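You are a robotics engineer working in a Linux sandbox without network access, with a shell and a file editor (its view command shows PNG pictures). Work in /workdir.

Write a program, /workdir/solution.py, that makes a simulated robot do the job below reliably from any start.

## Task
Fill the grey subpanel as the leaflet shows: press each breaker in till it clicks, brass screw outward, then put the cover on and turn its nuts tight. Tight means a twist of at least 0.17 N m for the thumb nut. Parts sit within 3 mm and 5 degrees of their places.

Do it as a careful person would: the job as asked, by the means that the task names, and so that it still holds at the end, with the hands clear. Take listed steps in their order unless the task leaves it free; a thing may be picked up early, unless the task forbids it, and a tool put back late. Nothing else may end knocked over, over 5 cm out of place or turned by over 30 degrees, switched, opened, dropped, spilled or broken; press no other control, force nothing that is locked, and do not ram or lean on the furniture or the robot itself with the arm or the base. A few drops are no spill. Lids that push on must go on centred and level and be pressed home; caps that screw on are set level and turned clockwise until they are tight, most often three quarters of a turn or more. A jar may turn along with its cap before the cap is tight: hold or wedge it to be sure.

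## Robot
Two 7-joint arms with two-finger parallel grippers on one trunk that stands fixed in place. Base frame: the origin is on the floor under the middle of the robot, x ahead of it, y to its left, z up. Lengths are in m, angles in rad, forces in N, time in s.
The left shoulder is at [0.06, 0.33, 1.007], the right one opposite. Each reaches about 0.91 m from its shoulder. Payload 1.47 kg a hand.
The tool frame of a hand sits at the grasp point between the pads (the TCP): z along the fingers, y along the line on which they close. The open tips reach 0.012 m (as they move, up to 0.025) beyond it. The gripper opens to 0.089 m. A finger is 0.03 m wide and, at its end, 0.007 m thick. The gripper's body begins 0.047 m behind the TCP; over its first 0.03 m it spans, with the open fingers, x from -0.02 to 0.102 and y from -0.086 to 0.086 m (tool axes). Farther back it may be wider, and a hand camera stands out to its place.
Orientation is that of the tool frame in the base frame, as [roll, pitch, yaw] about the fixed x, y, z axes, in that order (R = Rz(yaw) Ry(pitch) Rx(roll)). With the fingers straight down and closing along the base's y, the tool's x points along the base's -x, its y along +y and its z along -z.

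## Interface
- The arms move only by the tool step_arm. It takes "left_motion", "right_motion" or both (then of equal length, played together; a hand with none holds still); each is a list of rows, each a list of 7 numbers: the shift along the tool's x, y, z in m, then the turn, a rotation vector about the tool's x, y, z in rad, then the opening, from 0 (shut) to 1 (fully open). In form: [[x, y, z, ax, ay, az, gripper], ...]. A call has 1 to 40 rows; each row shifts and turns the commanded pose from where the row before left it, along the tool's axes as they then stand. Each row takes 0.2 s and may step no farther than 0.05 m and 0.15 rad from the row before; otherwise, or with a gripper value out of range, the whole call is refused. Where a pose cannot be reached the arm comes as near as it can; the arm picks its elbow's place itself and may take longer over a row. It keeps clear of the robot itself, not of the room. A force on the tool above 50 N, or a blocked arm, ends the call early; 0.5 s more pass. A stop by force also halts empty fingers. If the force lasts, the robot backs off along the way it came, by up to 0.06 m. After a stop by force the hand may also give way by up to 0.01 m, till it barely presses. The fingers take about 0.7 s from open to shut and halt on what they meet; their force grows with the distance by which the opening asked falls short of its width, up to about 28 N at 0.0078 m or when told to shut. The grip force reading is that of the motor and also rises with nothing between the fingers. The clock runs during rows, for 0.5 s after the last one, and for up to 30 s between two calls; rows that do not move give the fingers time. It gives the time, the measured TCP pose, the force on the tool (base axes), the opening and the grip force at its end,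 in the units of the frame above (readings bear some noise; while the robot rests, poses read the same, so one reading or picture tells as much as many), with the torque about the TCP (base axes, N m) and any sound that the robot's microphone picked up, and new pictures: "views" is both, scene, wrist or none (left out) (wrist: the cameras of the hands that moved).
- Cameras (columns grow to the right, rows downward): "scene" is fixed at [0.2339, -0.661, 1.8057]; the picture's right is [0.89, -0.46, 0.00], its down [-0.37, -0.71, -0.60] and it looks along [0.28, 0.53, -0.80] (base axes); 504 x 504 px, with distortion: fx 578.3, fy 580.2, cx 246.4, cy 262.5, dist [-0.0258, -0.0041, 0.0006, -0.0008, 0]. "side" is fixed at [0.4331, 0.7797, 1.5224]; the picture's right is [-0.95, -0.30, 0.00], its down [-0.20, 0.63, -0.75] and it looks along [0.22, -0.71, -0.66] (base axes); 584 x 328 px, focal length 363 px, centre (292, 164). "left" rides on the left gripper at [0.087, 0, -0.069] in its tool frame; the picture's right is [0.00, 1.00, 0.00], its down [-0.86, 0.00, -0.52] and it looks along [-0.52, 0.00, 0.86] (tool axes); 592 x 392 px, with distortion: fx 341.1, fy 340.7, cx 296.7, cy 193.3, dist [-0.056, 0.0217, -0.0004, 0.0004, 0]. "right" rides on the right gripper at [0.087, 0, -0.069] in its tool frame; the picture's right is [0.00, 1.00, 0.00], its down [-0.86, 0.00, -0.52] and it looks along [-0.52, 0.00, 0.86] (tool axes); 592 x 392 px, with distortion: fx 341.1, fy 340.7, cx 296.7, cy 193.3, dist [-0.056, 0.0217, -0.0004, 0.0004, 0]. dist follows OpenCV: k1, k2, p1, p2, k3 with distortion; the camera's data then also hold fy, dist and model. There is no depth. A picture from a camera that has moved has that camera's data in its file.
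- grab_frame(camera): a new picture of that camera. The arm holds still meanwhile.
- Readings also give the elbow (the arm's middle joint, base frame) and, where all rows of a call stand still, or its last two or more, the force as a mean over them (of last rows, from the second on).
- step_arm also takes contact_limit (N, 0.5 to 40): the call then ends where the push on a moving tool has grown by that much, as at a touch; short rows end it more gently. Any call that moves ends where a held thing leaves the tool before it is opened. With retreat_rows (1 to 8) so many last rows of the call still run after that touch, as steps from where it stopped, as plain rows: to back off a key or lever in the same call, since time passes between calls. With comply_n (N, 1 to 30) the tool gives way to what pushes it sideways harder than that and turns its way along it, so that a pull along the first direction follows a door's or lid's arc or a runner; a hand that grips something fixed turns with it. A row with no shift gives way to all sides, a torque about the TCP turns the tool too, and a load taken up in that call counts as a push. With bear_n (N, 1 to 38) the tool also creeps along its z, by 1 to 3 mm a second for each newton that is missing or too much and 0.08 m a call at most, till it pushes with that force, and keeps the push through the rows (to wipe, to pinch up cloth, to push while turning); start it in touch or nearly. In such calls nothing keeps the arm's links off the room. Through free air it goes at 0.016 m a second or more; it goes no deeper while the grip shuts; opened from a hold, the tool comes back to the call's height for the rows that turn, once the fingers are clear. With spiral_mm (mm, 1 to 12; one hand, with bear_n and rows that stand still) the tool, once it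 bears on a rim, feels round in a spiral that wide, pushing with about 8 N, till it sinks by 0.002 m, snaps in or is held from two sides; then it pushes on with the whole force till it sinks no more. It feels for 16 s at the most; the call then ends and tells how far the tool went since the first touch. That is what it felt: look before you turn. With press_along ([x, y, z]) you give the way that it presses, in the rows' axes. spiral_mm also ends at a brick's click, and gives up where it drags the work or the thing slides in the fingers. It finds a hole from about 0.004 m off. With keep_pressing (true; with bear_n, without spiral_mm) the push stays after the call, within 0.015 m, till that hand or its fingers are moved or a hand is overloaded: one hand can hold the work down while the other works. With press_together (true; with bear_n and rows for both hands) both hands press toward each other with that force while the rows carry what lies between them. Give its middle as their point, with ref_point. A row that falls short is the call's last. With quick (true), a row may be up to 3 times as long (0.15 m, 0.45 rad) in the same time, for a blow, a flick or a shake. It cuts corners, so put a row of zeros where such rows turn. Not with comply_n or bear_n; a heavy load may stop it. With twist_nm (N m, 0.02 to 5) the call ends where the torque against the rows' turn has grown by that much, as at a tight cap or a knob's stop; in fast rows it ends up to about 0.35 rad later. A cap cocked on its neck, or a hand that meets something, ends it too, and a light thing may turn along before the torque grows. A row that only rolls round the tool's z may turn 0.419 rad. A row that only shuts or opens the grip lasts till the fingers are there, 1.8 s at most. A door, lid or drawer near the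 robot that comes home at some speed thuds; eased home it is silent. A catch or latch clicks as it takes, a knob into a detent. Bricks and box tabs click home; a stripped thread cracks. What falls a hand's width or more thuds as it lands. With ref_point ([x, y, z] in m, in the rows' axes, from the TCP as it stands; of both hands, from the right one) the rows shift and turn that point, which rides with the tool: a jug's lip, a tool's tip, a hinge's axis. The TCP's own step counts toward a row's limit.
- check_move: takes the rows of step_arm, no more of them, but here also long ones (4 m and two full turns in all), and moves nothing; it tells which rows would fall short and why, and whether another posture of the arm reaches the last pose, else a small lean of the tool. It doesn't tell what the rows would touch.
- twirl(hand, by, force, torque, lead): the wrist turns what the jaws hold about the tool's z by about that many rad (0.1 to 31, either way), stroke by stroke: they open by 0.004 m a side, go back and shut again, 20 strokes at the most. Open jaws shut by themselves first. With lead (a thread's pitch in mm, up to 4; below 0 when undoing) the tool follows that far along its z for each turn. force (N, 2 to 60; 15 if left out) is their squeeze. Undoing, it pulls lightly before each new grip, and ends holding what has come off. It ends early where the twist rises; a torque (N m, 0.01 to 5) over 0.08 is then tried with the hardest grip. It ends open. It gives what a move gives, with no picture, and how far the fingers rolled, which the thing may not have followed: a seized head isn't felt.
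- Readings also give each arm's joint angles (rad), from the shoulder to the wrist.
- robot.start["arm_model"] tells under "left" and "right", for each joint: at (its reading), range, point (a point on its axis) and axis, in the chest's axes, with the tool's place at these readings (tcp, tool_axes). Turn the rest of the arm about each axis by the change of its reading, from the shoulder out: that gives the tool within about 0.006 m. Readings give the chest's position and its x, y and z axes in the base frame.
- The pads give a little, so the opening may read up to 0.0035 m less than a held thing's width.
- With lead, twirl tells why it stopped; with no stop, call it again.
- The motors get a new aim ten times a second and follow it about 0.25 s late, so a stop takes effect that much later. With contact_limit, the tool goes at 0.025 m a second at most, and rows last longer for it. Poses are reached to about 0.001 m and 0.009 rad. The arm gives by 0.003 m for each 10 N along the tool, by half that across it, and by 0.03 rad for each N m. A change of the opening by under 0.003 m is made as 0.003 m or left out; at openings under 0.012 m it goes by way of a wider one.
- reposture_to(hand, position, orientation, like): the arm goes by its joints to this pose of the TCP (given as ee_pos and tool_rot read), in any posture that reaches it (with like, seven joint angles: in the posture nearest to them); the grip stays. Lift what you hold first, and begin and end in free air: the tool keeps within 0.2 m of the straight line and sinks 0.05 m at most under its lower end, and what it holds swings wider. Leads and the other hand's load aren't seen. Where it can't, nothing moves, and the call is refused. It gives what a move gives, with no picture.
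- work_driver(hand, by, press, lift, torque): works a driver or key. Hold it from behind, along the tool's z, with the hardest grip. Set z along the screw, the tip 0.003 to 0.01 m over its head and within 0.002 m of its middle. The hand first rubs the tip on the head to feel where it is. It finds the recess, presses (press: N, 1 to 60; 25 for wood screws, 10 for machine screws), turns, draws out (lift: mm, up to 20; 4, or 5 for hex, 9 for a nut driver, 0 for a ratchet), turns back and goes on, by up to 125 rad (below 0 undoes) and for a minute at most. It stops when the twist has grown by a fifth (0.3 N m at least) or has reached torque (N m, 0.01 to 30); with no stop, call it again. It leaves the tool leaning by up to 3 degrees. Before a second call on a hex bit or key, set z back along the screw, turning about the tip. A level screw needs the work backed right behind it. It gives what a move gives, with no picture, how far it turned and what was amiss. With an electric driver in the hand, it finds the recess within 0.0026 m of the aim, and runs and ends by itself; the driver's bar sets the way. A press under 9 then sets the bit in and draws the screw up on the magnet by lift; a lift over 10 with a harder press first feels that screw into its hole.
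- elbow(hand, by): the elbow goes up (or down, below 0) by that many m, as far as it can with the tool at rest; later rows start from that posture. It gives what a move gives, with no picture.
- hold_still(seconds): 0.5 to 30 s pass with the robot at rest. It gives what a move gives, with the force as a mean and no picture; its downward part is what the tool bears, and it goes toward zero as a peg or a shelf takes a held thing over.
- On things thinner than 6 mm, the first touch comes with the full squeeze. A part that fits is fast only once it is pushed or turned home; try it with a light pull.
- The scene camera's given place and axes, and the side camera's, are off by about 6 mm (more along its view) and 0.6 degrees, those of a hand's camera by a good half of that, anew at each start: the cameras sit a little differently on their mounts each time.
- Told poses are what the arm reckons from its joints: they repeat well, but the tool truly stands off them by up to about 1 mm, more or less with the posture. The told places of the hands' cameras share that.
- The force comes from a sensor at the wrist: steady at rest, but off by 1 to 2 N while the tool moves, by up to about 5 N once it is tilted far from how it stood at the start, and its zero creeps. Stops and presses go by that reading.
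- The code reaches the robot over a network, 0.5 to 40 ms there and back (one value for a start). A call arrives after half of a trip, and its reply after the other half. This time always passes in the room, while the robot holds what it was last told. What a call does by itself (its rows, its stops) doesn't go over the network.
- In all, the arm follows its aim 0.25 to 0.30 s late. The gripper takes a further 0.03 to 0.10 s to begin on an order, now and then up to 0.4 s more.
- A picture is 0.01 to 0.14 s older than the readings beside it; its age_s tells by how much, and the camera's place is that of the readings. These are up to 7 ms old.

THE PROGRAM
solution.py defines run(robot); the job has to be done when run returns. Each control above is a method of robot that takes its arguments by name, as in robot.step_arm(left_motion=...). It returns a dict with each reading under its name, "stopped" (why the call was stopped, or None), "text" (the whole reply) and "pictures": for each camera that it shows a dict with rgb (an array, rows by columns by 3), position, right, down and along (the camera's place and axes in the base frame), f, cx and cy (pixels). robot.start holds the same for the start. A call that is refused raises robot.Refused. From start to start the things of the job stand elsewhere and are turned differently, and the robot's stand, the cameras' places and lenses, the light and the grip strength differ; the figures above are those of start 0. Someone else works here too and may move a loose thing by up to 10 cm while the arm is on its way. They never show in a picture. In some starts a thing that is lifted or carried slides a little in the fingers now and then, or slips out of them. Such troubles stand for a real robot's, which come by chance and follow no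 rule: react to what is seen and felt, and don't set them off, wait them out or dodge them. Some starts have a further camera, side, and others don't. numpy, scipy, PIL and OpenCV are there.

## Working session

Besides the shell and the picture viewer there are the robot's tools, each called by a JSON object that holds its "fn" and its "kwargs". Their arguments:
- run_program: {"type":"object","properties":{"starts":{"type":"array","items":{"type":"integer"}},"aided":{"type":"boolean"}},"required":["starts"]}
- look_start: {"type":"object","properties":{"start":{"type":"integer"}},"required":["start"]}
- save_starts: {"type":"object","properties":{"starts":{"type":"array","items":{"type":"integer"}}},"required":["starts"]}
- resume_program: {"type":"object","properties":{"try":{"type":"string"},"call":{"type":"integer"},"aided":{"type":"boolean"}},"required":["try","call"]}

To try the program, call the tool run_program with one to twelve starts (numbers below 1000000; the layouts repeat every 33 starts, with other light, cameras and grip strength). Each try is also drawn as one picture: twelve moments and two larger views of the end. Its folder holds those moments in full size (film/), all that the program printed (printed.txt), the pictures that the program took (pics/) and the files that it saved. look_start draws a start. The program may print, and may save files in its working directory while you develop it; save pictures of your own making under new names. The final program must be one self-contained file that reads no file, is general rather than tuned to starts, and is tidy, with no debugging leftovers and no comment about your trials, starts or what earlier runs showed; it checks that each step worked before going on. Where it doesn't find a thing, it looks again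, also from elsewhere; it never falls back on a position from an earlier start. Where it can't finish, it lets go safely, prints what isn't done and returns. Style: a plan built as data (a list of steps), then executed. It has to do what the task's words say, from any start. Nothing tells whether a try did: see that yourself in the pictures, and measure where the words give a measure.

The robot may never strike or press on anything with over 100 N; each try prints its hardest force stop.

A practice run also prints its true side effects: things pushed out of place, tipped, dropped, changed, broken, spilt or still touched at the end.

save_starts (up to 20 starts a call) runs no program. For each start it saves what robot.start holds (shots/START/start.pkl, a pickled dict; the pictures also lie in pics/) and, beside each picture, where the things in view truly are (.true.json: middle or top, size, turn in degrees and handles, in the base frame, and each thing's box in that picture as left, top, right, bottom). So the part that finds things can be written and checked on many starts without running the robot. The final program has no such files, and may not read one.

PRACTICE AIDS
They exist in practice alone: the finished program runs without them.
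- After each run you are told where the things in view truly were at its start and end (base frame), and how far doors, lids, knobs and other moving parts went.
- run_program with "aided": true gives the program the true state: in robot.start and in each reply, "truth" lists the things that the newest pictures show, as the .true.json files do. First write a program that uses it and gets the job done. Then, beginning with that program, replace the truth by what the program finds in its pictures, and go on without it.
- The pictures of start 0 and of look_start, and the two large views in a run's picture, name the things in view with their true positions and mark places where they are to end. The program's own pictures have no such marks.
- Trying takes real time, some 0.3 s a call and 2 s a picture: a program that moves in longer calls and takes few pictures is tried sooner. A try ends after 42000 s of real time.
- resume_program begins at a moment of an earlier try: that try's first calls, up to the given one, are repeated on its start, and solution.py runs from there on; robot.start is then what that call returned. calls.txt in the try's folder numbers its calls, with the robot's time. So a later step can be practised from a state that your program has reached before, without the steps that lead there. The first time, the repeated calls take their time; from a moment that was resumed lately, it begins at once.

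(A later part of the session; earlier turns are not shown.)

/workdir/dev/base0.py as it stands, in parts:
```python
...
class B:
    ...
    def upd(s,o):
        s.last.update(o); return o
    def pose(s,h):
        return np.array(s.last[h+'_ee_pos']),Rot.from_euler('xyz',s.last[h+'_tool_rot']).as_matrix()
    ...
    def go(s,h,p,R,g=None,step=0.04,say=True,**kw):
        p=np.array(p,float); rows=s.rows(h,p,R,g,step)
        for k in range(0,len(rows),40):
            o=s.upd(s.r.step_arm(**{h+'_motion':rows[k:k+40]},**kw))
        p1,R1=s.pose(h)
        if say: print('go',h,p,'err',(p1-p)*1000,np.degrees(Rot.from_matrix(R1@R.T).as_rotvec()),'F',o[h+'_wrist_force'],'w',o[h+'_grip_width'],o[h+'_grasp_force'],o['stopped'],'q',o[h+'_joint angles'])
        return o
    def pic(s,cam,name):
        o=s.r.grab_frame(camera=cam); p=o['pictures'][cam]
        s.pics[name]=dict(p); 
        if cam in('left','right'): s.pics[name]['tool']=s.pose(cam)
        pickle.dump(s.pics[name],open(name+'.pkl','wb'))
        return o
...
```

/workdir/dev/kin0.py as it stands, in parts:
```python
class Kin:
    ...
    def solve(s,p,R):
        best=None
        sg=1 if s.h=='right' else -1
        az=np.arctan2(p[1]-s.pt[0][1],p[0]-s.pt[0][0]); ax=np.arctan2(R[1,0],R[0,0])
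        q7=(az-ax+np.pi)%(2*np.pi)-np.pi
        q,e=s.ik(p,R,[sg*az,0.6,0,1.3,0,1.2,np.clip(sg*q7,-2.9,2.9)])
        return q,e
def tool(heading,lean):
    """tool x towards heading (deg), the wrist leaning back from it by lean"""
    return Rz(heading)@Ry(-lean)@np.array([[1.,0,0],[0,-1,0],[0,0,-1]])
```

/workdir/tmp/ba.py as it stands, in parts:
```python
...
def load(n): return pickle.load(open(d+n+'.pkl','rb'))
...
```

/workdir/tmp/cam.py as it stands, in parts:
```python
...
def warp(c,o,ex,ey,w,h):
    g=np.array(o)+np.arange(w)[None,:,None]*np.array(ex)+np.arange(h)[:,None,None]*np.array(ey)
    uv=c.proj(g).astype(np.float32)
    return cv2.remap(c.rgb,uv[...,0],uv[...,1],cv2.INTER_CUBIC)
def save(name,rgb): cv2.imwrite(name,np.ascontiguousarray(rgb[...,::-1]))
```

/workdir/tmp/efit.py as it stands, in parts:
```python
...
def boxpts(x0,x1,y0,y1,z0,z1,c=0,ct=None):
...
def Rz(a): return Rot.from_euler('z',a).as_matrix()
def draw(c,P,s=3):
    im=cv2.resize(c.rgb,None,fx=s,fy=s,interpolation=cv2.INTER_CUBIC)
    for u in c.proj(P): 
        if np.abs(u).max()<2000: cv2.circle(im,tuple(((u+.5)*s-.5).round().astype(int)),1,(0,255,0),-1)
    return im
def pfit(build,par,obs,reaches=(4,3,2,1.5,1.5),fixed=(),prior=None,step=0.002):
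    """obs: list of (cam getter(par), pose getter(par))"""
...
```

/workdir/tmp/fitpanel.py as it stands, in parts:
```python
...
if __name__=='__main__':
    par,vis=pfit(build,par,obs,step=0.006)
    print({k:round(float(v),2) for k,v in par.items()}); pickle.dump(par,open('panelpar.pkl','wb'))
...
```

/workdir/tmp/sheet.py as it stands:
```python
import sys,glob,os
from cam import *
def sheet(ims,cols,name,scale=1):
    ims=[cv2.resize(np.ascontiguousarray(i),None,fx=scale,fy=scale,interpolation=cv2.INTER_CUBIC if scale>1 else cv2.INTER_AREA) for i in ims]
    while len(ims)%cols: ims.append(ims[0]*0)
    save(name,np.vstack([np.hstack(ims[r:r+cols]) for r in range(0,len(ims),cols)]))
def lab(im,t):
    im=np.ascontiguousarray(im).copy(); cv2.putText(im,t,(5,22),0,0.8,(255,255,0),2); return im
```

View /workdir/tmp/a.png

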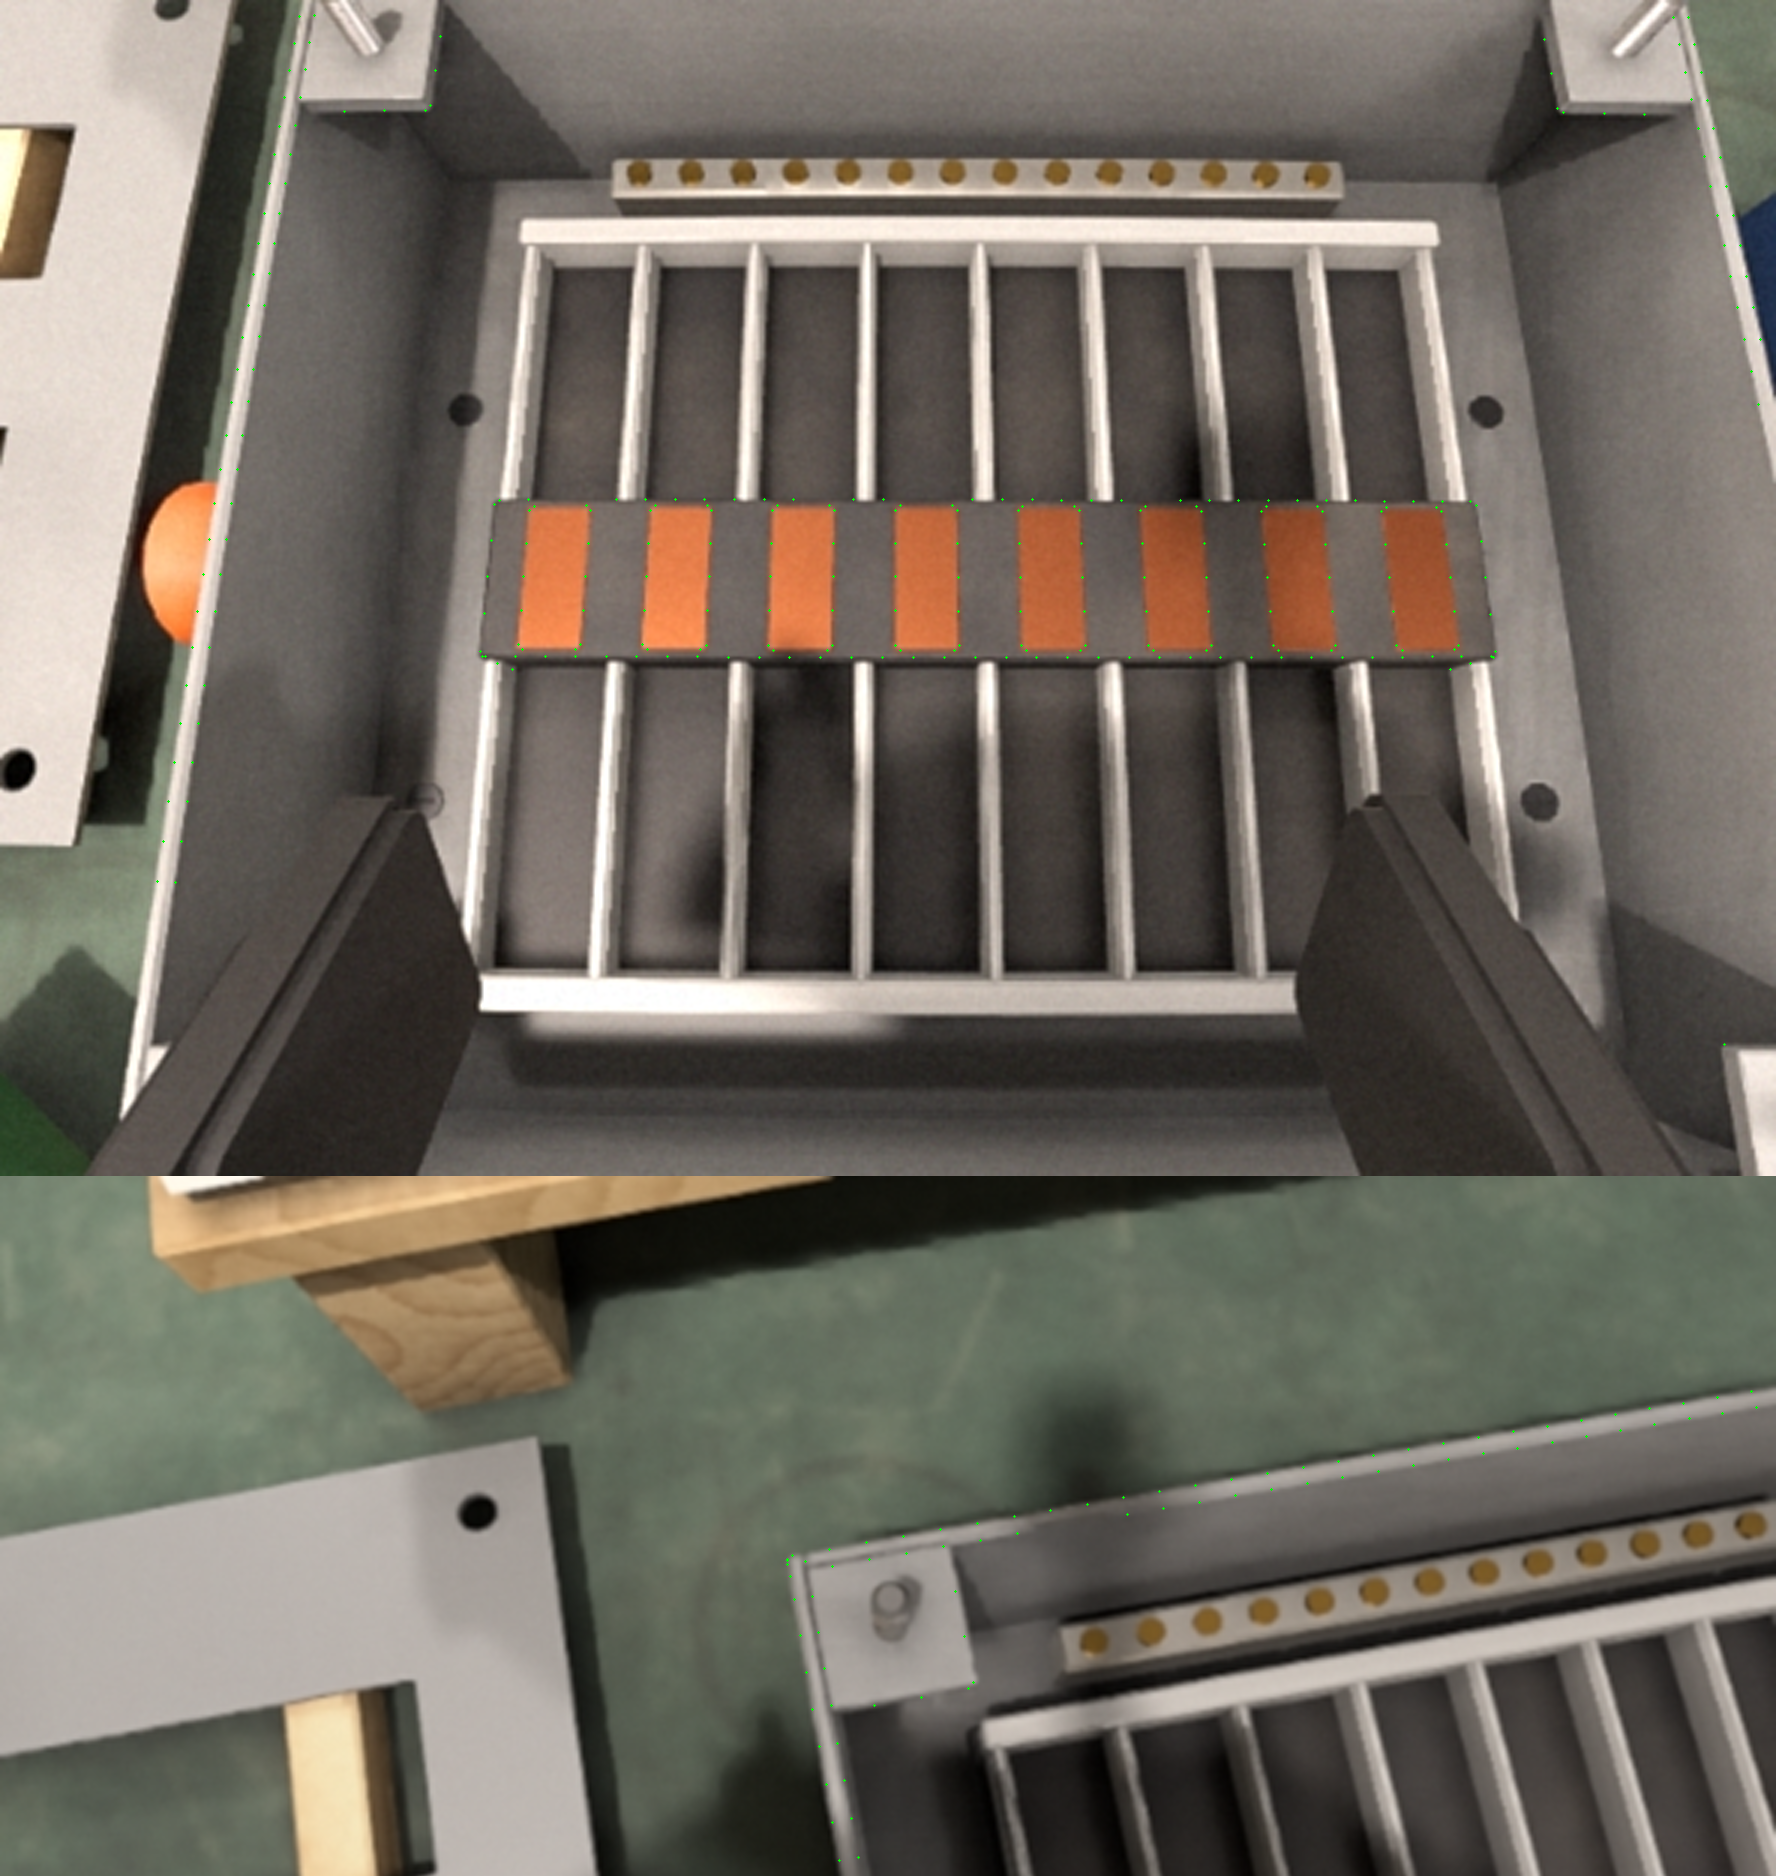

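```bash
cd /workdir/tmp; sed -i "s/p\['r0'\]/p['a0']/g; s/p\['r1'\]/p['a1']/g; s/p\['r2'\]/p['a2']/g" fitpanel.py
sed -i "s/^par=dict.*/par=dict(pitch=25.4,tl=15,tw=6.4,bz=22.5,bx=16.6,by=103,a0=77,a1=83,a2=78,ry=103,rw=1.7,rz=19,rt=21,raz=21,rat=21.5,wx=110,wy=135,wt=2,wz=62,gx=83,gy=108,gz=61.5,gt=3,fz=8,X=714.8,Y=-20.3,A=0)/" fitpanel.py
sed -i "s/(p\['a0'\],p\['raz'\]),(p\['a1'\],p\['rat'\]),(p\['a2'\],p\['rat'\])/(p['a0'],p['rat']),(p['a1'],p['rat'])/; s/step=0.006)/step=0.006,reaches=(3,2,2,1.5,1.5,1.2),prior={k:0.5 for k in par})/; s/save('a.png'.*/save('a.png',np.hstack([draw(*vis[2])[100:700,400:1300],draw(*vis[5])[300:900,:900]]))/" fitpanel.py; sed -i 's/(0,255,0),-1)/(255,0,255),-1)/; s/astype(int)),1,/astype(int)),2,/' efit.py; python3 fitpanel.py
cat > fitbrk.py <<'E'
from efit import *
import copy
pp=pickle.load(open('panelpar.pkl','rb'))
def cam(n):
    c=Cam(load(n)); x=np.array([pp[n[0]+str(i)] for i in range(6)])
    c.pos=c.pos+c.R.T@x[:3]/1000; c.R=Rot.from_rotvec(x[3:]/200).as_matrix().T@c.R; return c
def build(p):
    S=[boxpts(p['f0'],p['f1'],-p['fw'],p['fw'],0,p['fz']+1),boxpts(-p['L'],p['L'],-p['w'],p['w'],p['fz'],p['sz']),
       boxpts(p['n0'],p['n1'],-p['nw'],p['nw'],p['sz']-1,p['nz'],0,p['c']),boxpts(p['t0'],p['t1'],-p['tw'],p['tw'],p['nz']-1,p['tz'],0,1)]
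    return [s/1000 for s in S]
if __name__=='__main__':
  ims=[]
  for par,B,names in [(dict(f0=-22,f1=37,fw=10.5,fz=13,L=38,w=12.4,sz=53,n0=-20,n1=21,nw=12,nz=65,c=1,t0=6,t1=14,tw=7,tz=71),[(689,-301,180),(657,-460,171),(630,-189,176),(605,-249,178),(563,-304,169)],['r%02d'%i for i in range(9,17)]),
    (dict(f0=-22,f1=37,fw=23.2,fz=13,L=38,w=25.1,sz=53,n0=-20,n1=21,nw=24.7,nz=65,c=1,t0=6,t1=14,tw=20,tz=71),[(583,282,183),(580,187,143),(563,383,173)],['l07','l08','l09','l10','l14'])]:
    obs=[]; C=[cam(n) for n in names]
    for i,b in enumerate(B):
        par.update({f'X{i}':b[0],f'Y{i}':b[1],f'A{i}':b[2]})
        for c in C: obs.append((lambda p,c=c:c,lambda p,i=i:(Rz(np.radians(p[f'A{i}'])),np.array([p[f'X{i}'],p[f'Y{i}'],740])/1000)))
    par,vis=pfit(build,par,obs,reaches=(5,4,3,2,2,1.5,1.5),prior={k:0.3 for k in par},step=0.003)
    print({k:round(float(v),2) for k,v in par.items()})
    ims.append(draw(*vis[3 if len(ims) else 11])[330:930,450:1350] if not len(ims) else draw(*vis[1])[300:900,450:1350])
  save('b.png',np.hstack(ims))
E
python3 fitbrk.py; python3 -c "
import cv2,numpy as np
cv2.imwrite('a.png',np.vstack([cv2.imread('a.png'),cv2.imread('b.png')]))"
```

```text
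3 11799 0.416
2 11628 0.345
2 11684 0.356
1.5 11174 0.323
1.5 11128 0.318
1.2 9958 0.258
{'pitch': 25.36, 'tl': 14.99, 'tw': 6.39, 'bz': 22.65, 'bx': 16.65, 'by': 102.88, 'a0': 77.93, 'a1': 84.11, 'a2': 78.0, 'ry': 103.85, 'rw': 1.76, 'rz': 18.46, 'rt': 22.67, 'raz': 21.0, 'rat': 20.9, 'wx': 109.94, 'wy': 134.98, 'wt': 3.01, 'wz': 62.46, 'gx': 82.57, 'gy': 107.59, 'gz': 63.72, 'gt': 3.57, 'fz': 8.0, 'X': 714.65, 'Y': -20.26, 'A': -0.15, 'r0': 0.92, 'r1': -1.29, 'r2': 9.97, 'r3': -1.06, 'r4': -0.26, 'r5': 0.84, 'l0': -3.06, 'l1': 1.11, 'l2': 3.37, 'l3': -1.33, 'l4': -1.26, 'l5': 0.68}
5 6385 0.51
4 6306 0.433
3 6721 0.382
2 6595 0.356
2 6554 0.347
1.5 6374 0.323
1.5 5966 0.31
{'f0': -22.05, 'f1': 38.11, 'fw': 10.37, 'fz': 15.46, 'L': 37.94, 'w': 12.39, 'sz': 50.85, 'n0': -19.99, 'n1': 20.05, 'nw': 12.21, 'nz': 64.16, 'c': 1.35, 't0': 4.69, 't1': 11.4, 'tw': 6.18, 'tz': 70.61, 'X0': 688.77, 'Y0': -300.6, 'A0': 180.31, 'X1': 657.07, 'Y1': -459.57, 'A1': 170.99, 'X2': 629.78, 'Y2': -188.65, 'A2': 176.45, 'X3': 604.41, 'Y3': -248.62, 'A3': 178.37, 'X4': 562.52, 'Y4': -304.02, 'A4': 168.99}
5 3375 0.645
4 3415 0.558
3 3436 0.488
2 3285 0.409
2 3211 0.395
1.5 3066 0.354
1.5 3027 0.346
{'f0': -21.79, 'f1': 38.84, 'fw': 22.34, 'fz': 16.98, 'L': 37.62, 'w': 25.45, 'sz': 51.74, 'n0': -19.93, 'n1': 20.17, 'nw': 24.44, 'nz': 63.18, 'c': -0.01, 't0': 4.41, 't1': 12.39, 'tw': 19.59, 'tz': 70.58, 'X0': 583.54, 'Y0': 281.47, 'A0': 183.64, 'X1': 579.89, 'Y1': 187.33, 'A1': 142.84, 'X2': 563.45, 'Y2': 383.75, 'A2': 173.1}
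```

View /workdir/tmp/a.png

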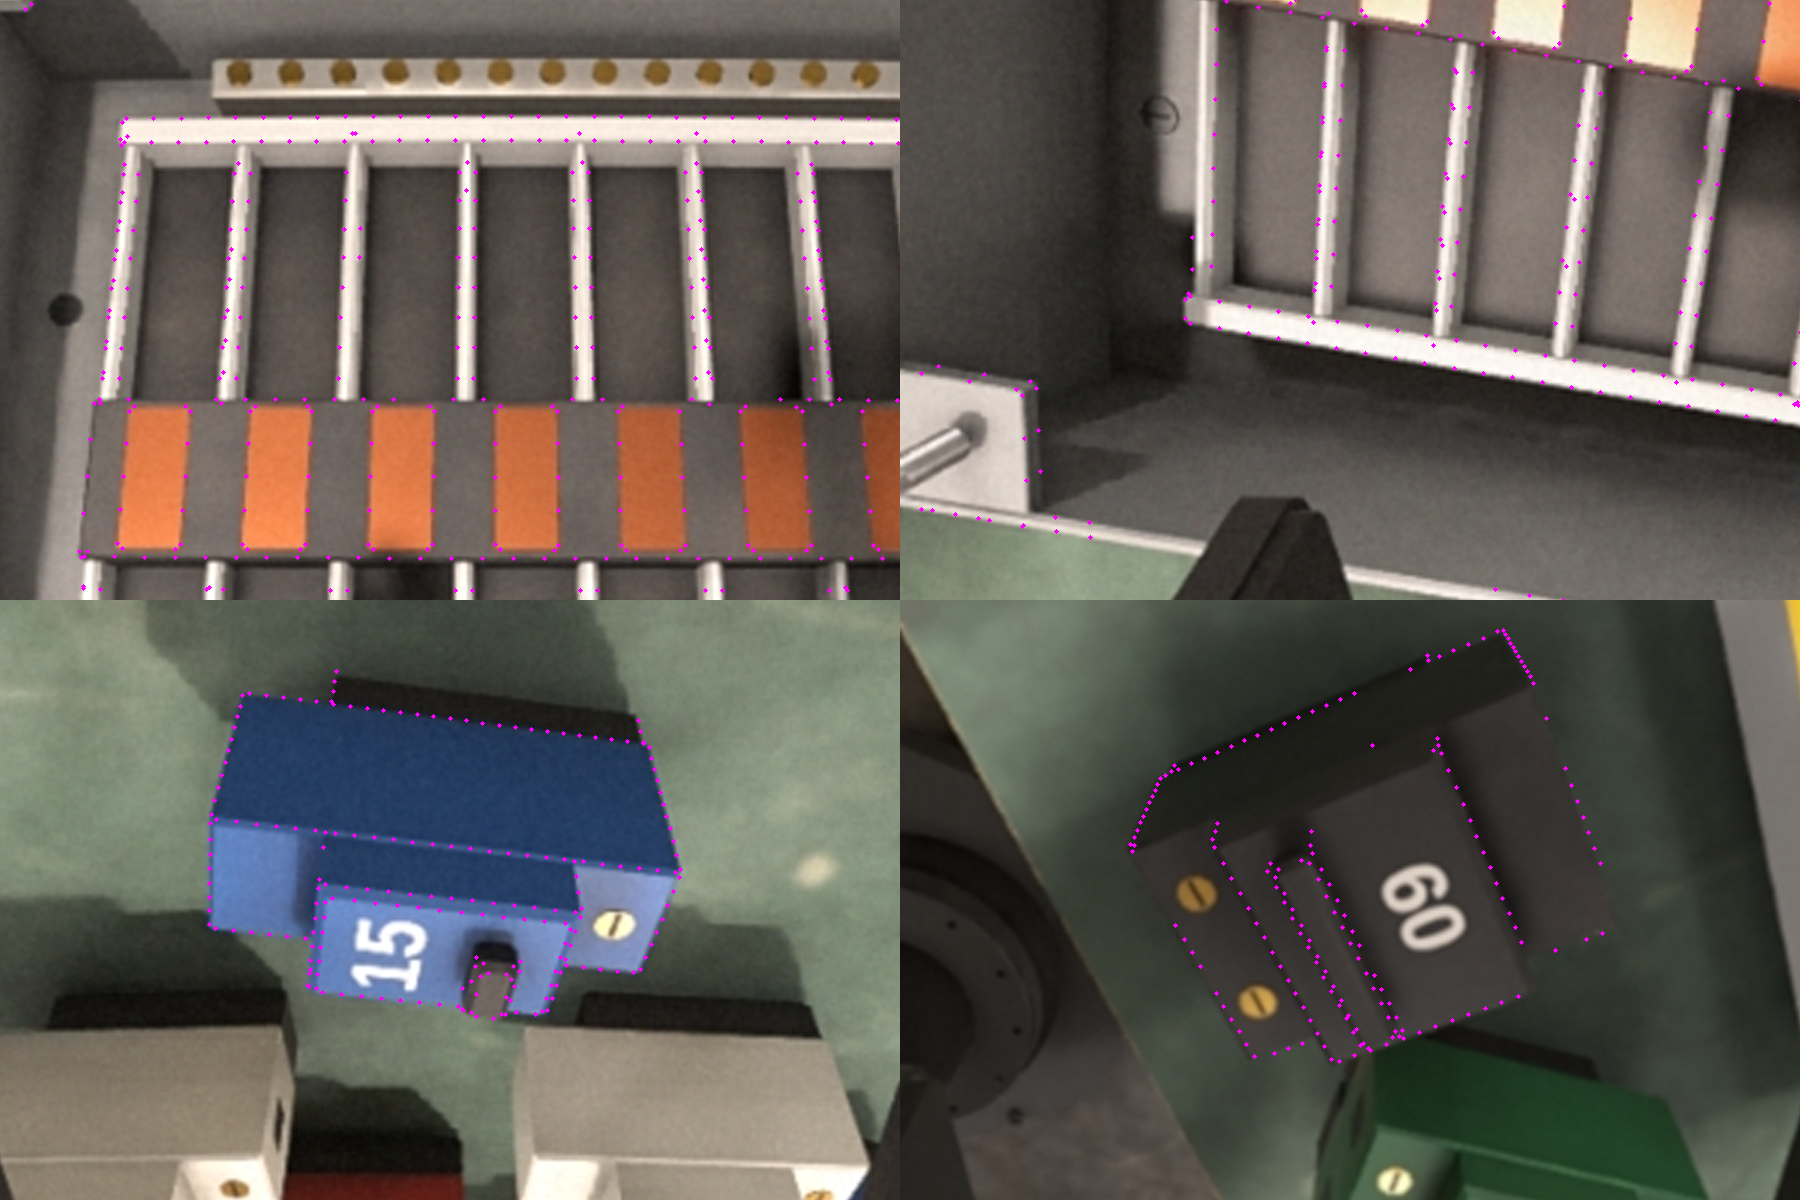

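```bash
cd /workdir; cat > dev/e3.py <<'E'
CAMA=np.array([-0.52,0,0.855])
def run(robot):
    b=B(robot); K={h:Kin(robot.start,h) for h in('left','right')}
    def rep(h,p,R):
        q,e=K[h].solve(np.array(p),R)
        o=b.upd(robot.reposture_to(hand=h,position=list(map(float,p)),orientation=Rot.from_matrix(R).as_euler('xyz').tolist(),like=q.tolist()))
    def st(h,rows,tag,**kw):
        o=b.upd(robot.step_arm(**{h+'_motion':rows},**kw))
        print(tag,o['clock'],o[h+'_ee_pos'],o[h+'_tool_rot'],o[h+'_wrist_force'],o[h+'_grip_width'],o[h+'_grasp_force'],o['stopped'])
        return o
    rep('left',(0.55,0.35,1.0),tool(0,15))
    rep('right',(0.55,-0.35,1.0),tool(0,15))
    b.go('right',(0.6,-0.1,0.95),tool(0,0))
    for k in range(3): st('right',[[0,0,0,0,0,0,1]],'zero')
    for k in range(4): st('right',[[0.0005,0,0,0,0,0,1]],'x+.5')
    for k in range(4): st('right',[[-0.0005,0,0,0,0,0,1]],'x-.5')
    for k in range(3):
        st('right',[[0.04,0,0,0,0,0,1]],'x+40'); st('right',[[-0.04,0,0,0,0,0,1]],'x-40')
    st('right',[[0,0,0,0,0,0,1]]*5,'zero5')
    st('right',[[0.04,0,0,0,0,0,1]]+[[0,0,0,0,0,0,1]]*3,'x+40z'); st('right',[[-0.04,0,0,0,0,0,1]]+[[0,0,0,0,0,0,1]]*3,'x-40z')
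    # right hand held out sideways for the left camera
    R=np.array([[0,0,0],[0,0,0],[0,0,0.]])
    b.go('right',(0.6,-0.25,0.95),tool(90,0))
    b.go('right',(0.6,-0.03,0.92),tool(90,80))
    b.go('left',(0.55,0.05,1.02),tool(0,31))
    for g in (1,0.7,0.56,0.4,0.28,0.12,0):
        o=st('right',[[0,0,0,0,0,0,g]],'g'); b.g['right']=g
        b.pic('left','side%02d'%int(g*89)); pickle.dump(b.pose('right'),open('side%02d.pose'%int(g*89),'wb')); b.pic('right','own%02d'%int(g*89))
    b.go('left',(0.55,0.25,1.02),tool(0,31))
    R=tool(90,80)@Rz(90); b.go('right',(0.6,-0.03,0.92),R)
    b.go('left',(0.55,0.05,1.03),tool(0,31))
    for g in (0,0.28):
        o=st('right',[[0,0,0,0,0,0,g]],'g'); b.g['right']=g
        b.pic('left','flat%02d'%int(g*89)); pickle.dump(b.pose('right'),open('flat%02d.pose'%int(g*89),'wb'))
    b.go('left',(0.55,0.3,1.02),tool(0,15))
    b.go('right',(0.6,-0.25,0.95),tool(90,0))
    b.go('right',(0.545,-0.11,0.85),tool(0,0),g=0)
    for g,t in((0,0),(0.28,0),(0.56,0),(0,15),(0,35)):
        b.go('right',(0.545,-0.11,0.775),tool(0,t) if g==0 else tool(90,0),g=g,say=False); st('right',[[0,0,0,0,0,0,g]]*3,'still')
        p,R=b.pose('right'); d=R.T@[0,0,-0.002]
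        o=st('right',[[*d,0,0,0,g]]*15,'touch %s %s'%(g,t),contact_limit=3)
        st('right',[[0,0,0,0,0,0,g]]*3,'still')
        b.go('right',p+[0,0,0.05],R,say=False)
    print(o['text'])
E
cat dev/base0.py dev/kin0.py dev/e3.py > solution.py
```

```text
(no output)
```

{"fn": "run_program", "kwargs": {"starts": [0]}}

```text
start 0: the program ran to its end; ended at 97 s after 82 calls; force stops 0; side effects: none; picture: runs/006_start0/film.png
truly, at the start (base frame, m): main breaker middle [0.583, 0.282, 0.776], turned -87.0 degrees; red breaker middle [0.689, -0.301, 0.775], turned -90.0 degrees; red breaker middle [0.822, -0.309, 0.775], turned -81.0 degrees; blue breaker middle [0.76, -0.204, 0.775], turned -92.0 degrees; white breaker middle [0.734, -0.368, 0.775], turned -87.0 degrees; blue breaker middle [0.802, -0.257, 0.775], turned -83.0 degrees; blue breaker middle [0.563, -0.304, 0.775], turned -101.0 degrees; blue breaker middle [0.657, -0.46, 0.775], turned -99.0 degrees; red breaker middle [0.63, -0.189, 0.775], turned -94.0 degrees; double breaker middle [0.58, 0.187, 0.776], turned -127.0 degrees; white breaker middle [0.6, -0.366, 0.775], turned -95.0 degrees; red breaker middle [0.605, -0.249, 0.775], turned -92.0 degrees; double breaker middle [0.563, 0.383, 0.776], turned -97.0 degrees; panel cover middle [0.77, 0.302, 0.767], turned -90.0 degrees; thumb nut middle [0.538, 0.06, 0.747], turned -102.0 degrees; thumb nut middle [0.551, 0.018, 0.747], turned -91.0 degrees
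truly, at the end (base frame, m): main breaker middle [0.583, 0.282, 0.776], turned -87.0 degrees; red breaker middle [0.689, -0.301, 0.775], turned -90.0 degrees; red breaker middle [0.822, -0.309, 0.775], turned -81.0 degrees; blue breaker middle [0.76, -0.204, 0.775], turned -92.0 degrees; white breaker middle [0.734, -0.368, 0.775], turned -87.0 degrees; blue breaker middle [0.802, -0.257, 0.775], turned -83.0 degrees; blue breaker middle [0.563, -0.304, 0.775], turned -101.0 degrees; blue breaker middle [0.657, -0.46, 0.775], turned -99.0 degrees; red breaker middle [0.63, -0.189, 0.775], turned -94.0 degrees; double breaker middle [0.58, 0.187, 0.776], turned -127.0 degrees; white breaker middle [0.6, -0.366, 0.775], turned -95.0 degrees; red breaker middle [0.605, -0.249, 0.775], turned -92.0 degrees; double breaker middle [0.563, 0.383, 0.776], turned -97.0 degrees; panel cover middle [0.77, 0.302, 0.767], turned -90.0 degrees; thumb nut middle [0.538, 0.06, 0.747], turned -102.0 degrees; thumb nut middle [0.551, 0.018, 0.747], turned -91.0 degrees
 0.0 stopped in row 6 (right hand): the force on the tool changed by as much as was asked; the commanded pose now lies on the row's line, as far along as the tool got
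still 74.9 [0.5457, -0.1094, 0.7654] [-3.142, -0.005, 1.573] [0.2, 0.1, 0.0] 0.0248 0.0 None
still 78.3 [0.546, -0.1101, 0.7742] [-3.138, 0.003, 1.573] [0.1, 0.2, -0.3] 0.05 0.1 None
touch 0.56 0 80.0 [0.5455, -0.1099, 0.7665] [-3.14, 0.003, 1.573] [-0.8, -0.3, 0.3] 0.05 0.1 stopped in row 6 (right hand): the force on the tool changed by as much as was asked; the commanded pose now lies on the row's line, as far along as the tool got
still 81.1 [0.5456, -0.1098, 0.7667] [-3.138, 0.003, 1.573] [-0.1, 0.1, 0.3] 0.05 0.1 None
still 86.3 [0.5458, -0.1099, 0.7758] [-3.136, -0.264, 0.0] [0.5, 0.3, 0.8] 0.0 19.8 None
touch 0 15 88.1 [0.5459, -0.1097, 0.7677] [-3.136, -0.264, 0.0] [0.3, 0.3, 0.8] 0.0 19.5 stopped in row 6 (right hand): the force on the tool changed by as much as was asked; the commanded pose now lies on the row's line, as far along as the tool got
still 89.2 [0.5459, -0.1097, 0.7676] [-3.136, -0.264, 0.0] [0.4, 0.2, 0.8] 0.0 19.3 None
still 92.8 [0.5453, -0.1093, 0.7756] [3.138, -0.609, -0.005] [1.0, 0.5, 2.0] 0.0 20.1 None
touch 0 35 94.4 [0.5455, -0.1095, 0.7688] [3.138, -0.609, -0.005] [0.7, 0.1, 2.6] 0.0 19.8 stopped in row 6 (right hand): the force on the tool changed by as much as was asked; the commanded pose now lies on the row's line, as far along as the tool got
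still 95.6 [0.5455, -0.1093, 0.7688] [3.138, -0.609, -0.005] [0.8, 0.3, 2.3] 0.0 19.3 None
clock: 94.4
left_ee_pos: [0.5497, 0.3003, 1.0208]
left_tool_rot: [-3.14, -0.265, 0.0]
left_wrist_force: [0.4, 0.2, 0.1]
left_moment: [-0.04, 0.09, 0.0]
left_grip_width: 0.0888
left_grasp_force: 0.2
left_joint angles: [-0.005, -0.152, 0.07, 2.133, -0.012, 0.895, 0.072]
left_elbow: [0.067, 0.326, 1.3049]
right_ee_pos: [0.5455, -0.1095, 0.7688]
right_tool_rot: [3.138, -0.609, -0.005]
right_wrist_force: [0.7, 0.1, 2.6]
right_moment: [-0.03, 0.26, -0.03]
right_grip_width: 0.0
right_grasp_force: 19.8
right_joint angles: [1.318, 0.721, -1.023, 2.25, -1.21, -0.283, 1.876]
right_elbow: [0.1569, -0.134, 1.2091]
right joints allow a turn about the tool's z of: [3.84, -5.76]
chest position: [-0.0002, 0.0001, 1.0069]
chest axes: [[1.0, 0.0, 0.0], [0.0, 1.0, 0.0], [0.0, 0.0, 1.0]]
stopped in row 6 (right hand): the force on the tool changed by as much as was asked; the commanded pose now lies on the row's line, as far along as the tool got
```

```bash
cd /workdir; cut -c1-150 runs/006_start0/printed.txt | grep -v '^go' | head -42; cd tmp; python3 - <<'E'
from fitbrk import *
import ba
ba.d='/workdir/runs/006_start0/'
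ims=[]
def gridim(im,x0,y0,s):
    im=im.copy()
    for k in range(0,im.shape[1],int(round(0.01/s))):
        cv2.line(im,(k,0),(k,im.shape[0]),(255,255,0)); cv2.putText(im,'%d'%round((x0+k*s)*1000),(k+2,12),0,0.35,(255,255,0))
    for k in range(0,im.shape[0],int(round(0.01/s))):
        cv2.line(im,(0,k),(im.shape[1],k),(255,255,0)); cv2.putText(im,'%d'%round((y0+k*s)*1000),(2,k+12),0,0.35,(255,255,0))
    return im
s=1/4000
for n in ('side89','side49','side24','side00','flat00'):
    c=cam('l00') if 0 else None
    c=Cam(ba.load(n)); x=np.array([pp['l'+str(i)] for i in range(6)])
    c.pos=c.pos+c.R.T@x[:3]/1000; c.R=Rot.from_rotvec(x[3:]/200).as_matrix().T@c.R
    c.rgb=(255*(c.rgb/255.)**0.6).astype(np.uint8)
    p,R=pickle.load(open(ba.d+n+'.pose','rb'))
    ax=1 if n[0]=='s' else 0
    o=p+R[:,ax]*-0.07+R[:,2]*-0.06+(R[:,0]*0.011 if ax else 0)
    ims.append(gridim(warp(c,o,R[:,ax]*s,R[:,2]*s,560,400),-0.07,-0.06,s))
ims.append(cv2.resize(np.vstack([np.hstack([ba.load('own'+k)['rgb'] for k in r]) for r in(('62','49'),('24','00'))]),(560,400),interpolation=cv2.INTER_AREA))
sheet(ims,3,'a.png')
E
```

```text
zero 11.1 [0.6004, -0.0997, 0.9503] [3.142, -0.002, -0.003] [0.3, 0.0, -0.1] 0.0888 0.0 None
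zero 11.9 [0.6005, -0.0998, 0.9502] [3.142, 0.0, -0.003] [0.1, 0.0, 0.0] 0.0888 0.1 None
zero 12.6 [0.6005, -0.0998, 0.9503] [3.142, -0.002, -0.003] [0.2, 0.0, 0.0] 0.0888 0.1 None
x+.5 13.3 [0.6013, -0.1003, 0.9505] [3.142, -0.002, -0.003] [0.1, 0.1, 0.0] 0.0888 0.2 None
x+.5 14.1 [0.6012, -0.1002, 0.9504] [3.142, 0.0, -0.003] [0.0, -0.1, 0.0] 0.0888 0.1 None
x+.5 14.8 [0.6027, -0.1006, 0.9501] [3.142, -0.002, -0.003] [0.0, -0.3, 0.0] 0.0888 0.1 None
x+.5 15.5 [0.6028, -0.0999, 0.9503] [3.142, 0.0, -0.003] [0.0, 0.0, 0.0] 0.0888 0.0 None
x-.5 16.2 [0.6024, -0.1007, 0.9503] [3.142, -0.002, -0.003] [-0.1, 0.1, -0.1] 0.0888 0.0 None
x-.5 17.0 [0.6015, -0.0999, 0.9501] [3.142, -0.002, -0.003] [0.2, 0.3, -0.2] 0.0888 0.0 None
x-.5 17.7 [0.6016, -0.1001, 0.9501] [3.142, -0.002, -0.003] [0.0, 0.2, -0.1] 0.0888 0.0 None
x-.5 18.4 [0.6007, -0.0996, 0.9502] [3.142, 0.0, -0.003] [0.0, 0.2, -0.1] 0.0888 0.1 None
x+40 19.9 [0.6407, -0.0999, 0.9511] [3.142, -0.002, -0.003] [-0.1, 0.0, -0.1] 0.0888 0.1 None
x-40 20.6 [0.6007, -0.1, 0.9501] [3.14, -0.002, -0.003] [-0.1, -0.3, -0.5] 0.0888 0.2 None
x+40 21.5 [0.6408, -0.0998, 0.9502] [3.14, 0.002, -0.003] [0.0, 0.2, -0.7] 0.0888 0.0 None
x-40 22.3 [0.6003, -0.0999, 0.9507] [3.142, -0.002, -0.003] [0.1, -0.1, -0.7] 0.0888 0.0 None
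x+40 23.1 [0.64, -0.1001, 0.9504] [3.14, 0.002, -0.003] [-0.1, 0.2, -0.4] 0.0888 0.1 None
x-40 24.6 [0.6012, -0.0997, 0.9498] [3.142, 0.0, -0.003] [-0.5, 0.2, -0.2] 0.0888 0.1 None
zero5 26.2 [0.6012, -0.0997, 0.9499] [3.142, -0.002, -0.003] [-0.4, 0.2, -0.3] 0.0888 0.0 None
x+40z 28.3 [0.6406, -0.1002, 0.9509] [3.142, -0.002, -0.003] [-0.1, 0.4, -0.4] 0.0888 0.1 None
x-40z 29.6 [0.6004, -0.1002, 0.9507] [3.142, -0.002, -0.003] [-0.1, 0.3, -0.3] 0.0888 0.0 None
g 38.6 [0.6011, -0.0306, 0.9198] [-3.118, -1.391, 1.543] [0.9, -0.5, 1.6] 0.0888 0.0 None
g 39.5 [0.6011, -0.0306, 0.9198] [-3.118, -1.391, 1.543] [0.9, -0.5, 1.5] 0.0622 0.0 None
g 40.5 [0.6011, -0.0306, 0.9198] [-3.118, -1.391, 1.543] [0.9, -0.5, 1.5] 0.05 0.2 None
g 41.5 [0.6011, -0.0306, 0.9198] [-3.118, -1.391, 1.543] [1.0, -0.5, 1.5] 0.0359 0.1 None
g 42.5 [0.6011, -0.0306, 0.9198] [-3.118, -1.391, 1.543] [0.9, -0.5, 1.6] 0.0248 0.0 None
g 43.4 [0.6011, -0.0306, 0.9198] [-3.118, -1.391, 1.543] [1.0, -0.6, 1.4] 0.0107 0.1 None
g 44.4 [0.6011, -0.0306, 0.9198] [-3.118, -1.391, 1.543] [0.9, -0.5, 1.5] 0.0 21.8 None
g 51.6 [0.5997, -0.0305, 0.9194] [-1.742, 0.0, 0.0] [1.3, -0.7, 1.7] 0.0 22.2 None
g 52.5 [0.5997, -0.0304, 0.9194] [-1.742, 0.0, 0.0] [1.0, -0.7, 1.7] 0.0248 0.1 None
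still 63.7 [0.545, -0.11, 0.775] [3.142, 0.002, -0.002] [0.4, 0.2, 0.0] 0.0 22.5 None
touch 0 0 65.6 [0.5456, -0.1096, 0.7647] [3.142, 0.002, -0.002] [-0.2, 0.1, 0.2] 0.0 22.5 stopped in row 7 (right hand): the force on the tool changed
still 66.8 [0.5456, -0.1095, 0.7647] [3.142, 0.002, -0.002] [-0.1, 0.2, 0.1] 0.0 22.7 None
still 72.1 [0.5453, -0.1104, 0.7741] [-3.142, -0.005, 1.573] [-0.1, 0.2, -0.1] 0.0248 0.0 None
touch 0.28 0 73.8 [0.5457, -0.1095, 0.7654] [-3.142, -0.005, 1.573] [0.1, 0.0, 0.2] 0.0248 0.0 stopped in row 6 (right hand): the force on the tool ch
still 74.9 [0.5457, -0.1094, 0.7654] [-3.142, -0.005, 1.573] [0.2, 0.1, 0.0] 0.0248 0.0 None
still 78.3 [0.546, -0.1101, 0.7742] [-3.138, 0.003, 1.573] [0.1, 0.2, -0.3] 0.05 0.1 None
touch 0.56 0 80.0 [0.5455, -0.1099, 0.7665] [-3.14, 0.003, 1.573] [-0.8, -0.3, 0.3] 0.05 0.1 stopped in row 6 (right hand): the force on the tool chan
still 81.1 [0.5456, -0.1098, 0.7667] [-3.138, 0.003, 1.573] [-0.1, 0.1, 0.3] 0.05 0.1 None
still 86.3 [0.5458, -0.1099, 0.7758] [-3.136, -0.264, 0.0] [0.5, 0.3, 0.8] 0.0 19.8 None
touch 0 15 88.1 [0.5459, -0.1097, 0.7677] [-3.136, -0.264, 0.0] [0.3, 0.3, 0.8] 0.0 19.5 stopped in row 6 (right hand): the force on the tool changed 
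still 89.2 [0.5459, -0.1097, 0.7676] [-3.136, -0.264, 0.0] [0.4, 0.2, 0.8] 0.0 19.3 None
still 92.8 [0.5453, -0.1093, 0.7756] [3.138, -0.609, -0.005] [1.0, 0.5, 2.0] 0.0 20.1 None
```

View /workdir/tmp/a.png

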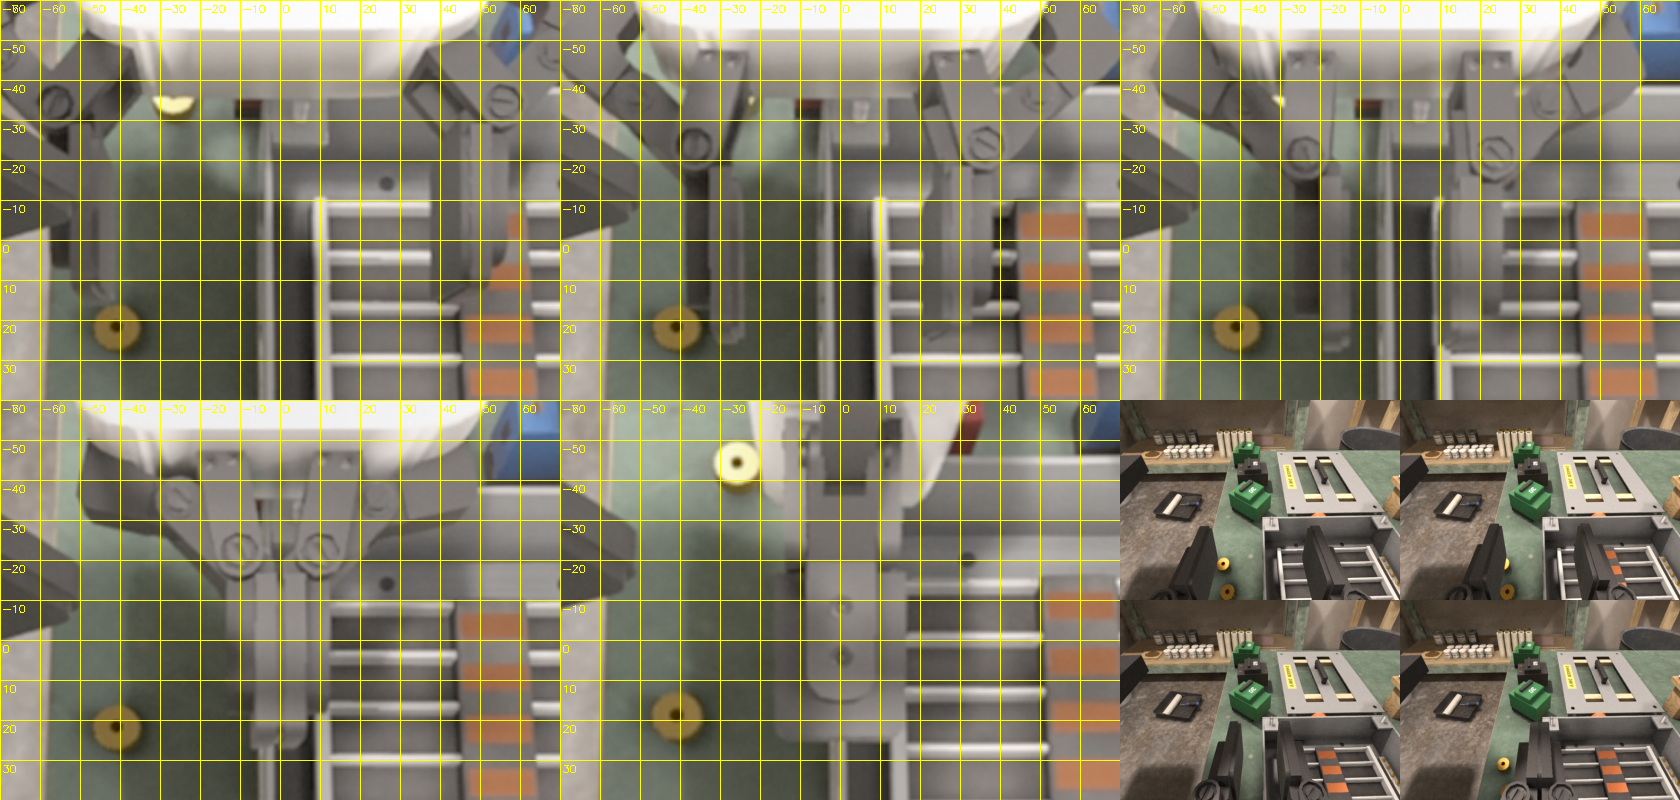

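```bash
cd /workdir; cat > dev/base1.py <<'E'
class X(B):
    def __init__(s,robot):
        B.__init__(s,robot); s.K={h:Kin(robot.start,h) for h in('left','right')}
        s.cmd={h:B.pose(s,h) for h in s.K}
        for h in s.K: s.g[h]=min(1,s.last[h+'_grip_width']/0.0888)
    def rep(s,h,p,R):
        q,e=s.K[h].solve(np.array(p),R)
        o=s.upd(s.r.reposture_to(hand=h,position=list(map(float,p)),orientation=Rot.from_matrix(R).as_euler('xyz').tolist(),like=q.tolist()))
        s.cmd[h]=(np.array(p),R); print('rep',e,q,o[h+'_joint angles'])
    def say(s,h,tag,o):
        extra=[l for l in o['text'].split('\n') if not l.startswith(('left','right','chest','clock'))]
        print(tag,o['clock'],o[h+'_ee_pos'],'F',o[h+'_wrist_force'],'M',o[h+'_moment'],'w',o[h+'_grip_width'],o[h+'_grasp_force'],[e[:90] for e in extra] or '')
    def mv(s,h,p,R=None,g=None,step=0.04,ang=0.13,tag=None,still=0,**kw):
        p0,R0=s.cmd[h]; R=R0 if R is None else R; p=np.array(p,float); g=s.g[h] if g is None else g; s.g[h]=g
        rv=Rot.from_matrix(R0.T@R).as_rotvec()
        n=int(max(1,np.ceil(np.linalg.norm(p-p0)/step),np.ceil(np.linalg.norm(rv)/ang)))
        rows=[]; Rk=R0
        for k in range(n):
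            rows.append([*map(float,Rk.T@(p-p0)/n),*map(float,rv/n),g]); Rk=Rk@Rot.from_rotvec(rv/n).as_matrix()
        rows+=[[0,0,0,0,0,0,g]]*still
        s.cmd[h]=(p,R)
        for k in range(0,len(rows),40):
            o=s.upd(s.r.step_arm(**{h+'_motion':rows[k:k+40]},**kw))
            if o['stopped']: s.cmd[h]=s.pose(h); break
        if tag: s.say(h,tag,o)
        return o
    def trim(s,h,p,R):
        for k in range(3):
            p1,R1=s.pose(h); dr=Rot.from_matrix(R@R1.T)
            if np.linalg.norm(p1-p)<0.0005 and dr.magnitude()<0.006: break
            s.mv(h,s.cmd[h][0]+0.8*(p-p1),Rot.from_rotvec(dr.as_rotvec()*0.8).as_matrix()@s.cmd[h][1])
    def by(s,h,d,**kw): return s.mv(h,s.cmd[h][0]+d,**kw)
    def grip(s,h,w,tag=None): return s.mv(h,s.cmd[h][0],g=w/0.0888,tag=tag)
def gpose(pos,heading,far,t,c,d,tip=0.0247):
    R=Rz(heading)@tool(0 if far else 180,t)
    return np.array(pos)+Rz(heading)@[c,0,0.0642-d]-R@[-0.015,0,tip],R
UP=np.array([0,0,1.])
E
cat > dev/e4.py <<'E'
def run(robot):
    b=X(robot)
    b.rep('left',(0.55,0.35,1.0),tool(0,15)); b.rep('right',(0.55,-0.35,1.0),tool(0,15))
    h='left'
    p,R=gpose((0.5832,0.2818,0.74),183.2,False,20,0.004,0.014,0.023)
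    b.mv(h,p+UP*0.04,R,g=0.06/0.0888); b.pic(h,'m_hover'); b.mv(h,p,step=0.01,tag='down'); b.trim(h,p,R); b.grip(h,0,'grip'); b.pic(h,'m_grip')
    b.by(h,UP*0.10,still=3,tag='lift'); b.pic(h,'m_lift')
    p,R=gpose((0.715-0.0393,-0.020+0.0762,0.748),180,False,20,0.004,0.014,0.023)
    b.mv(h,p+UP*0.09,R); b.mv(h,p+UP*0.02,R); b.trim(h,p+UP*0.02,R); b.pic(h,'m_over'); print('seat z',p)
    for k in range(16):
        o=b.by(h,-UP*(0.002 if k<7 else 0.001),still=2,tag='ins')
    for k in range(8):
        o=b.by(h,-UP*0.001,still=2,tag='ins')
        if o[h+'_wrist_force'][2]>35: break
    b.pic(h,'m_in'); b.mv(h,b.pose(h)[0]+UP*0.002,tag='relax'); b.grip(h,0.06); b.by(h,UP*0.05); b.pic(h,'m_done'); b.mv(h,(0.55,0.35,1.0),tool(0,15))
    h='right'
    p,R=gpose((0.6888,-0.3007,0.74),180.2,False,20,0.0,0.009)
    b.mv(h,p+UP*0.04,R,g=0.034/0.0888); b.pic(h,'r_hover'); b.mv(h,p,step=0.01,tag='down'); b.trim(h,p,R); b.grip(h,0,'grip'); b.pic(h,'r_grip')
    b.by(h,UP*0.10,still=3,tag='lift'); b.pic(h,'r_lift')
    p,R=gpose((0.715-0.0393,-0.020+0.0381,0.748),180,False,20,0.0,0.009)
    b.mv(h,p+UP*0.1,R); b.mv(h,p+UP*0.07,R); b.trim(h,p+UP*0.07,R); b.pic(h,'r_over'); print('seat z',p)
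    b.by(h,-UP*0.05,step=0.005,still=2,tag='ins',contact_limit=5); b.pic(h,'r_over2')
    for k in range(5):
        o=b.by(h,-UP*0.002,still=2,tag='ins')
    b.grip(h,0.029,'open'); b.by(h,UP*0.02); b.pic(h,'r_let'); b.grip(h,0)
    p,R=gpose((0.715-0.0393,-0.020+0.0381,0.748),180,False,20,0.0,0.0)
    b.mv(h,p+UP*0.012,R,tag='above'); print('seat z',p); b.pic(h,'r_press')
    for k in range(24):
        o=b.by(h,-UP*0.001,still=2,tag='press')
        if o[h+'_wrist_force'][2]>40: break
    b.by(h,UP*0.06); b.grip(h,0.0888); b.pic(h,'r_done')
E
cat dev/base0.py dev/kin0.py dev/base1.py dev/e4.py > solution.py
```

```text
(no output)
```

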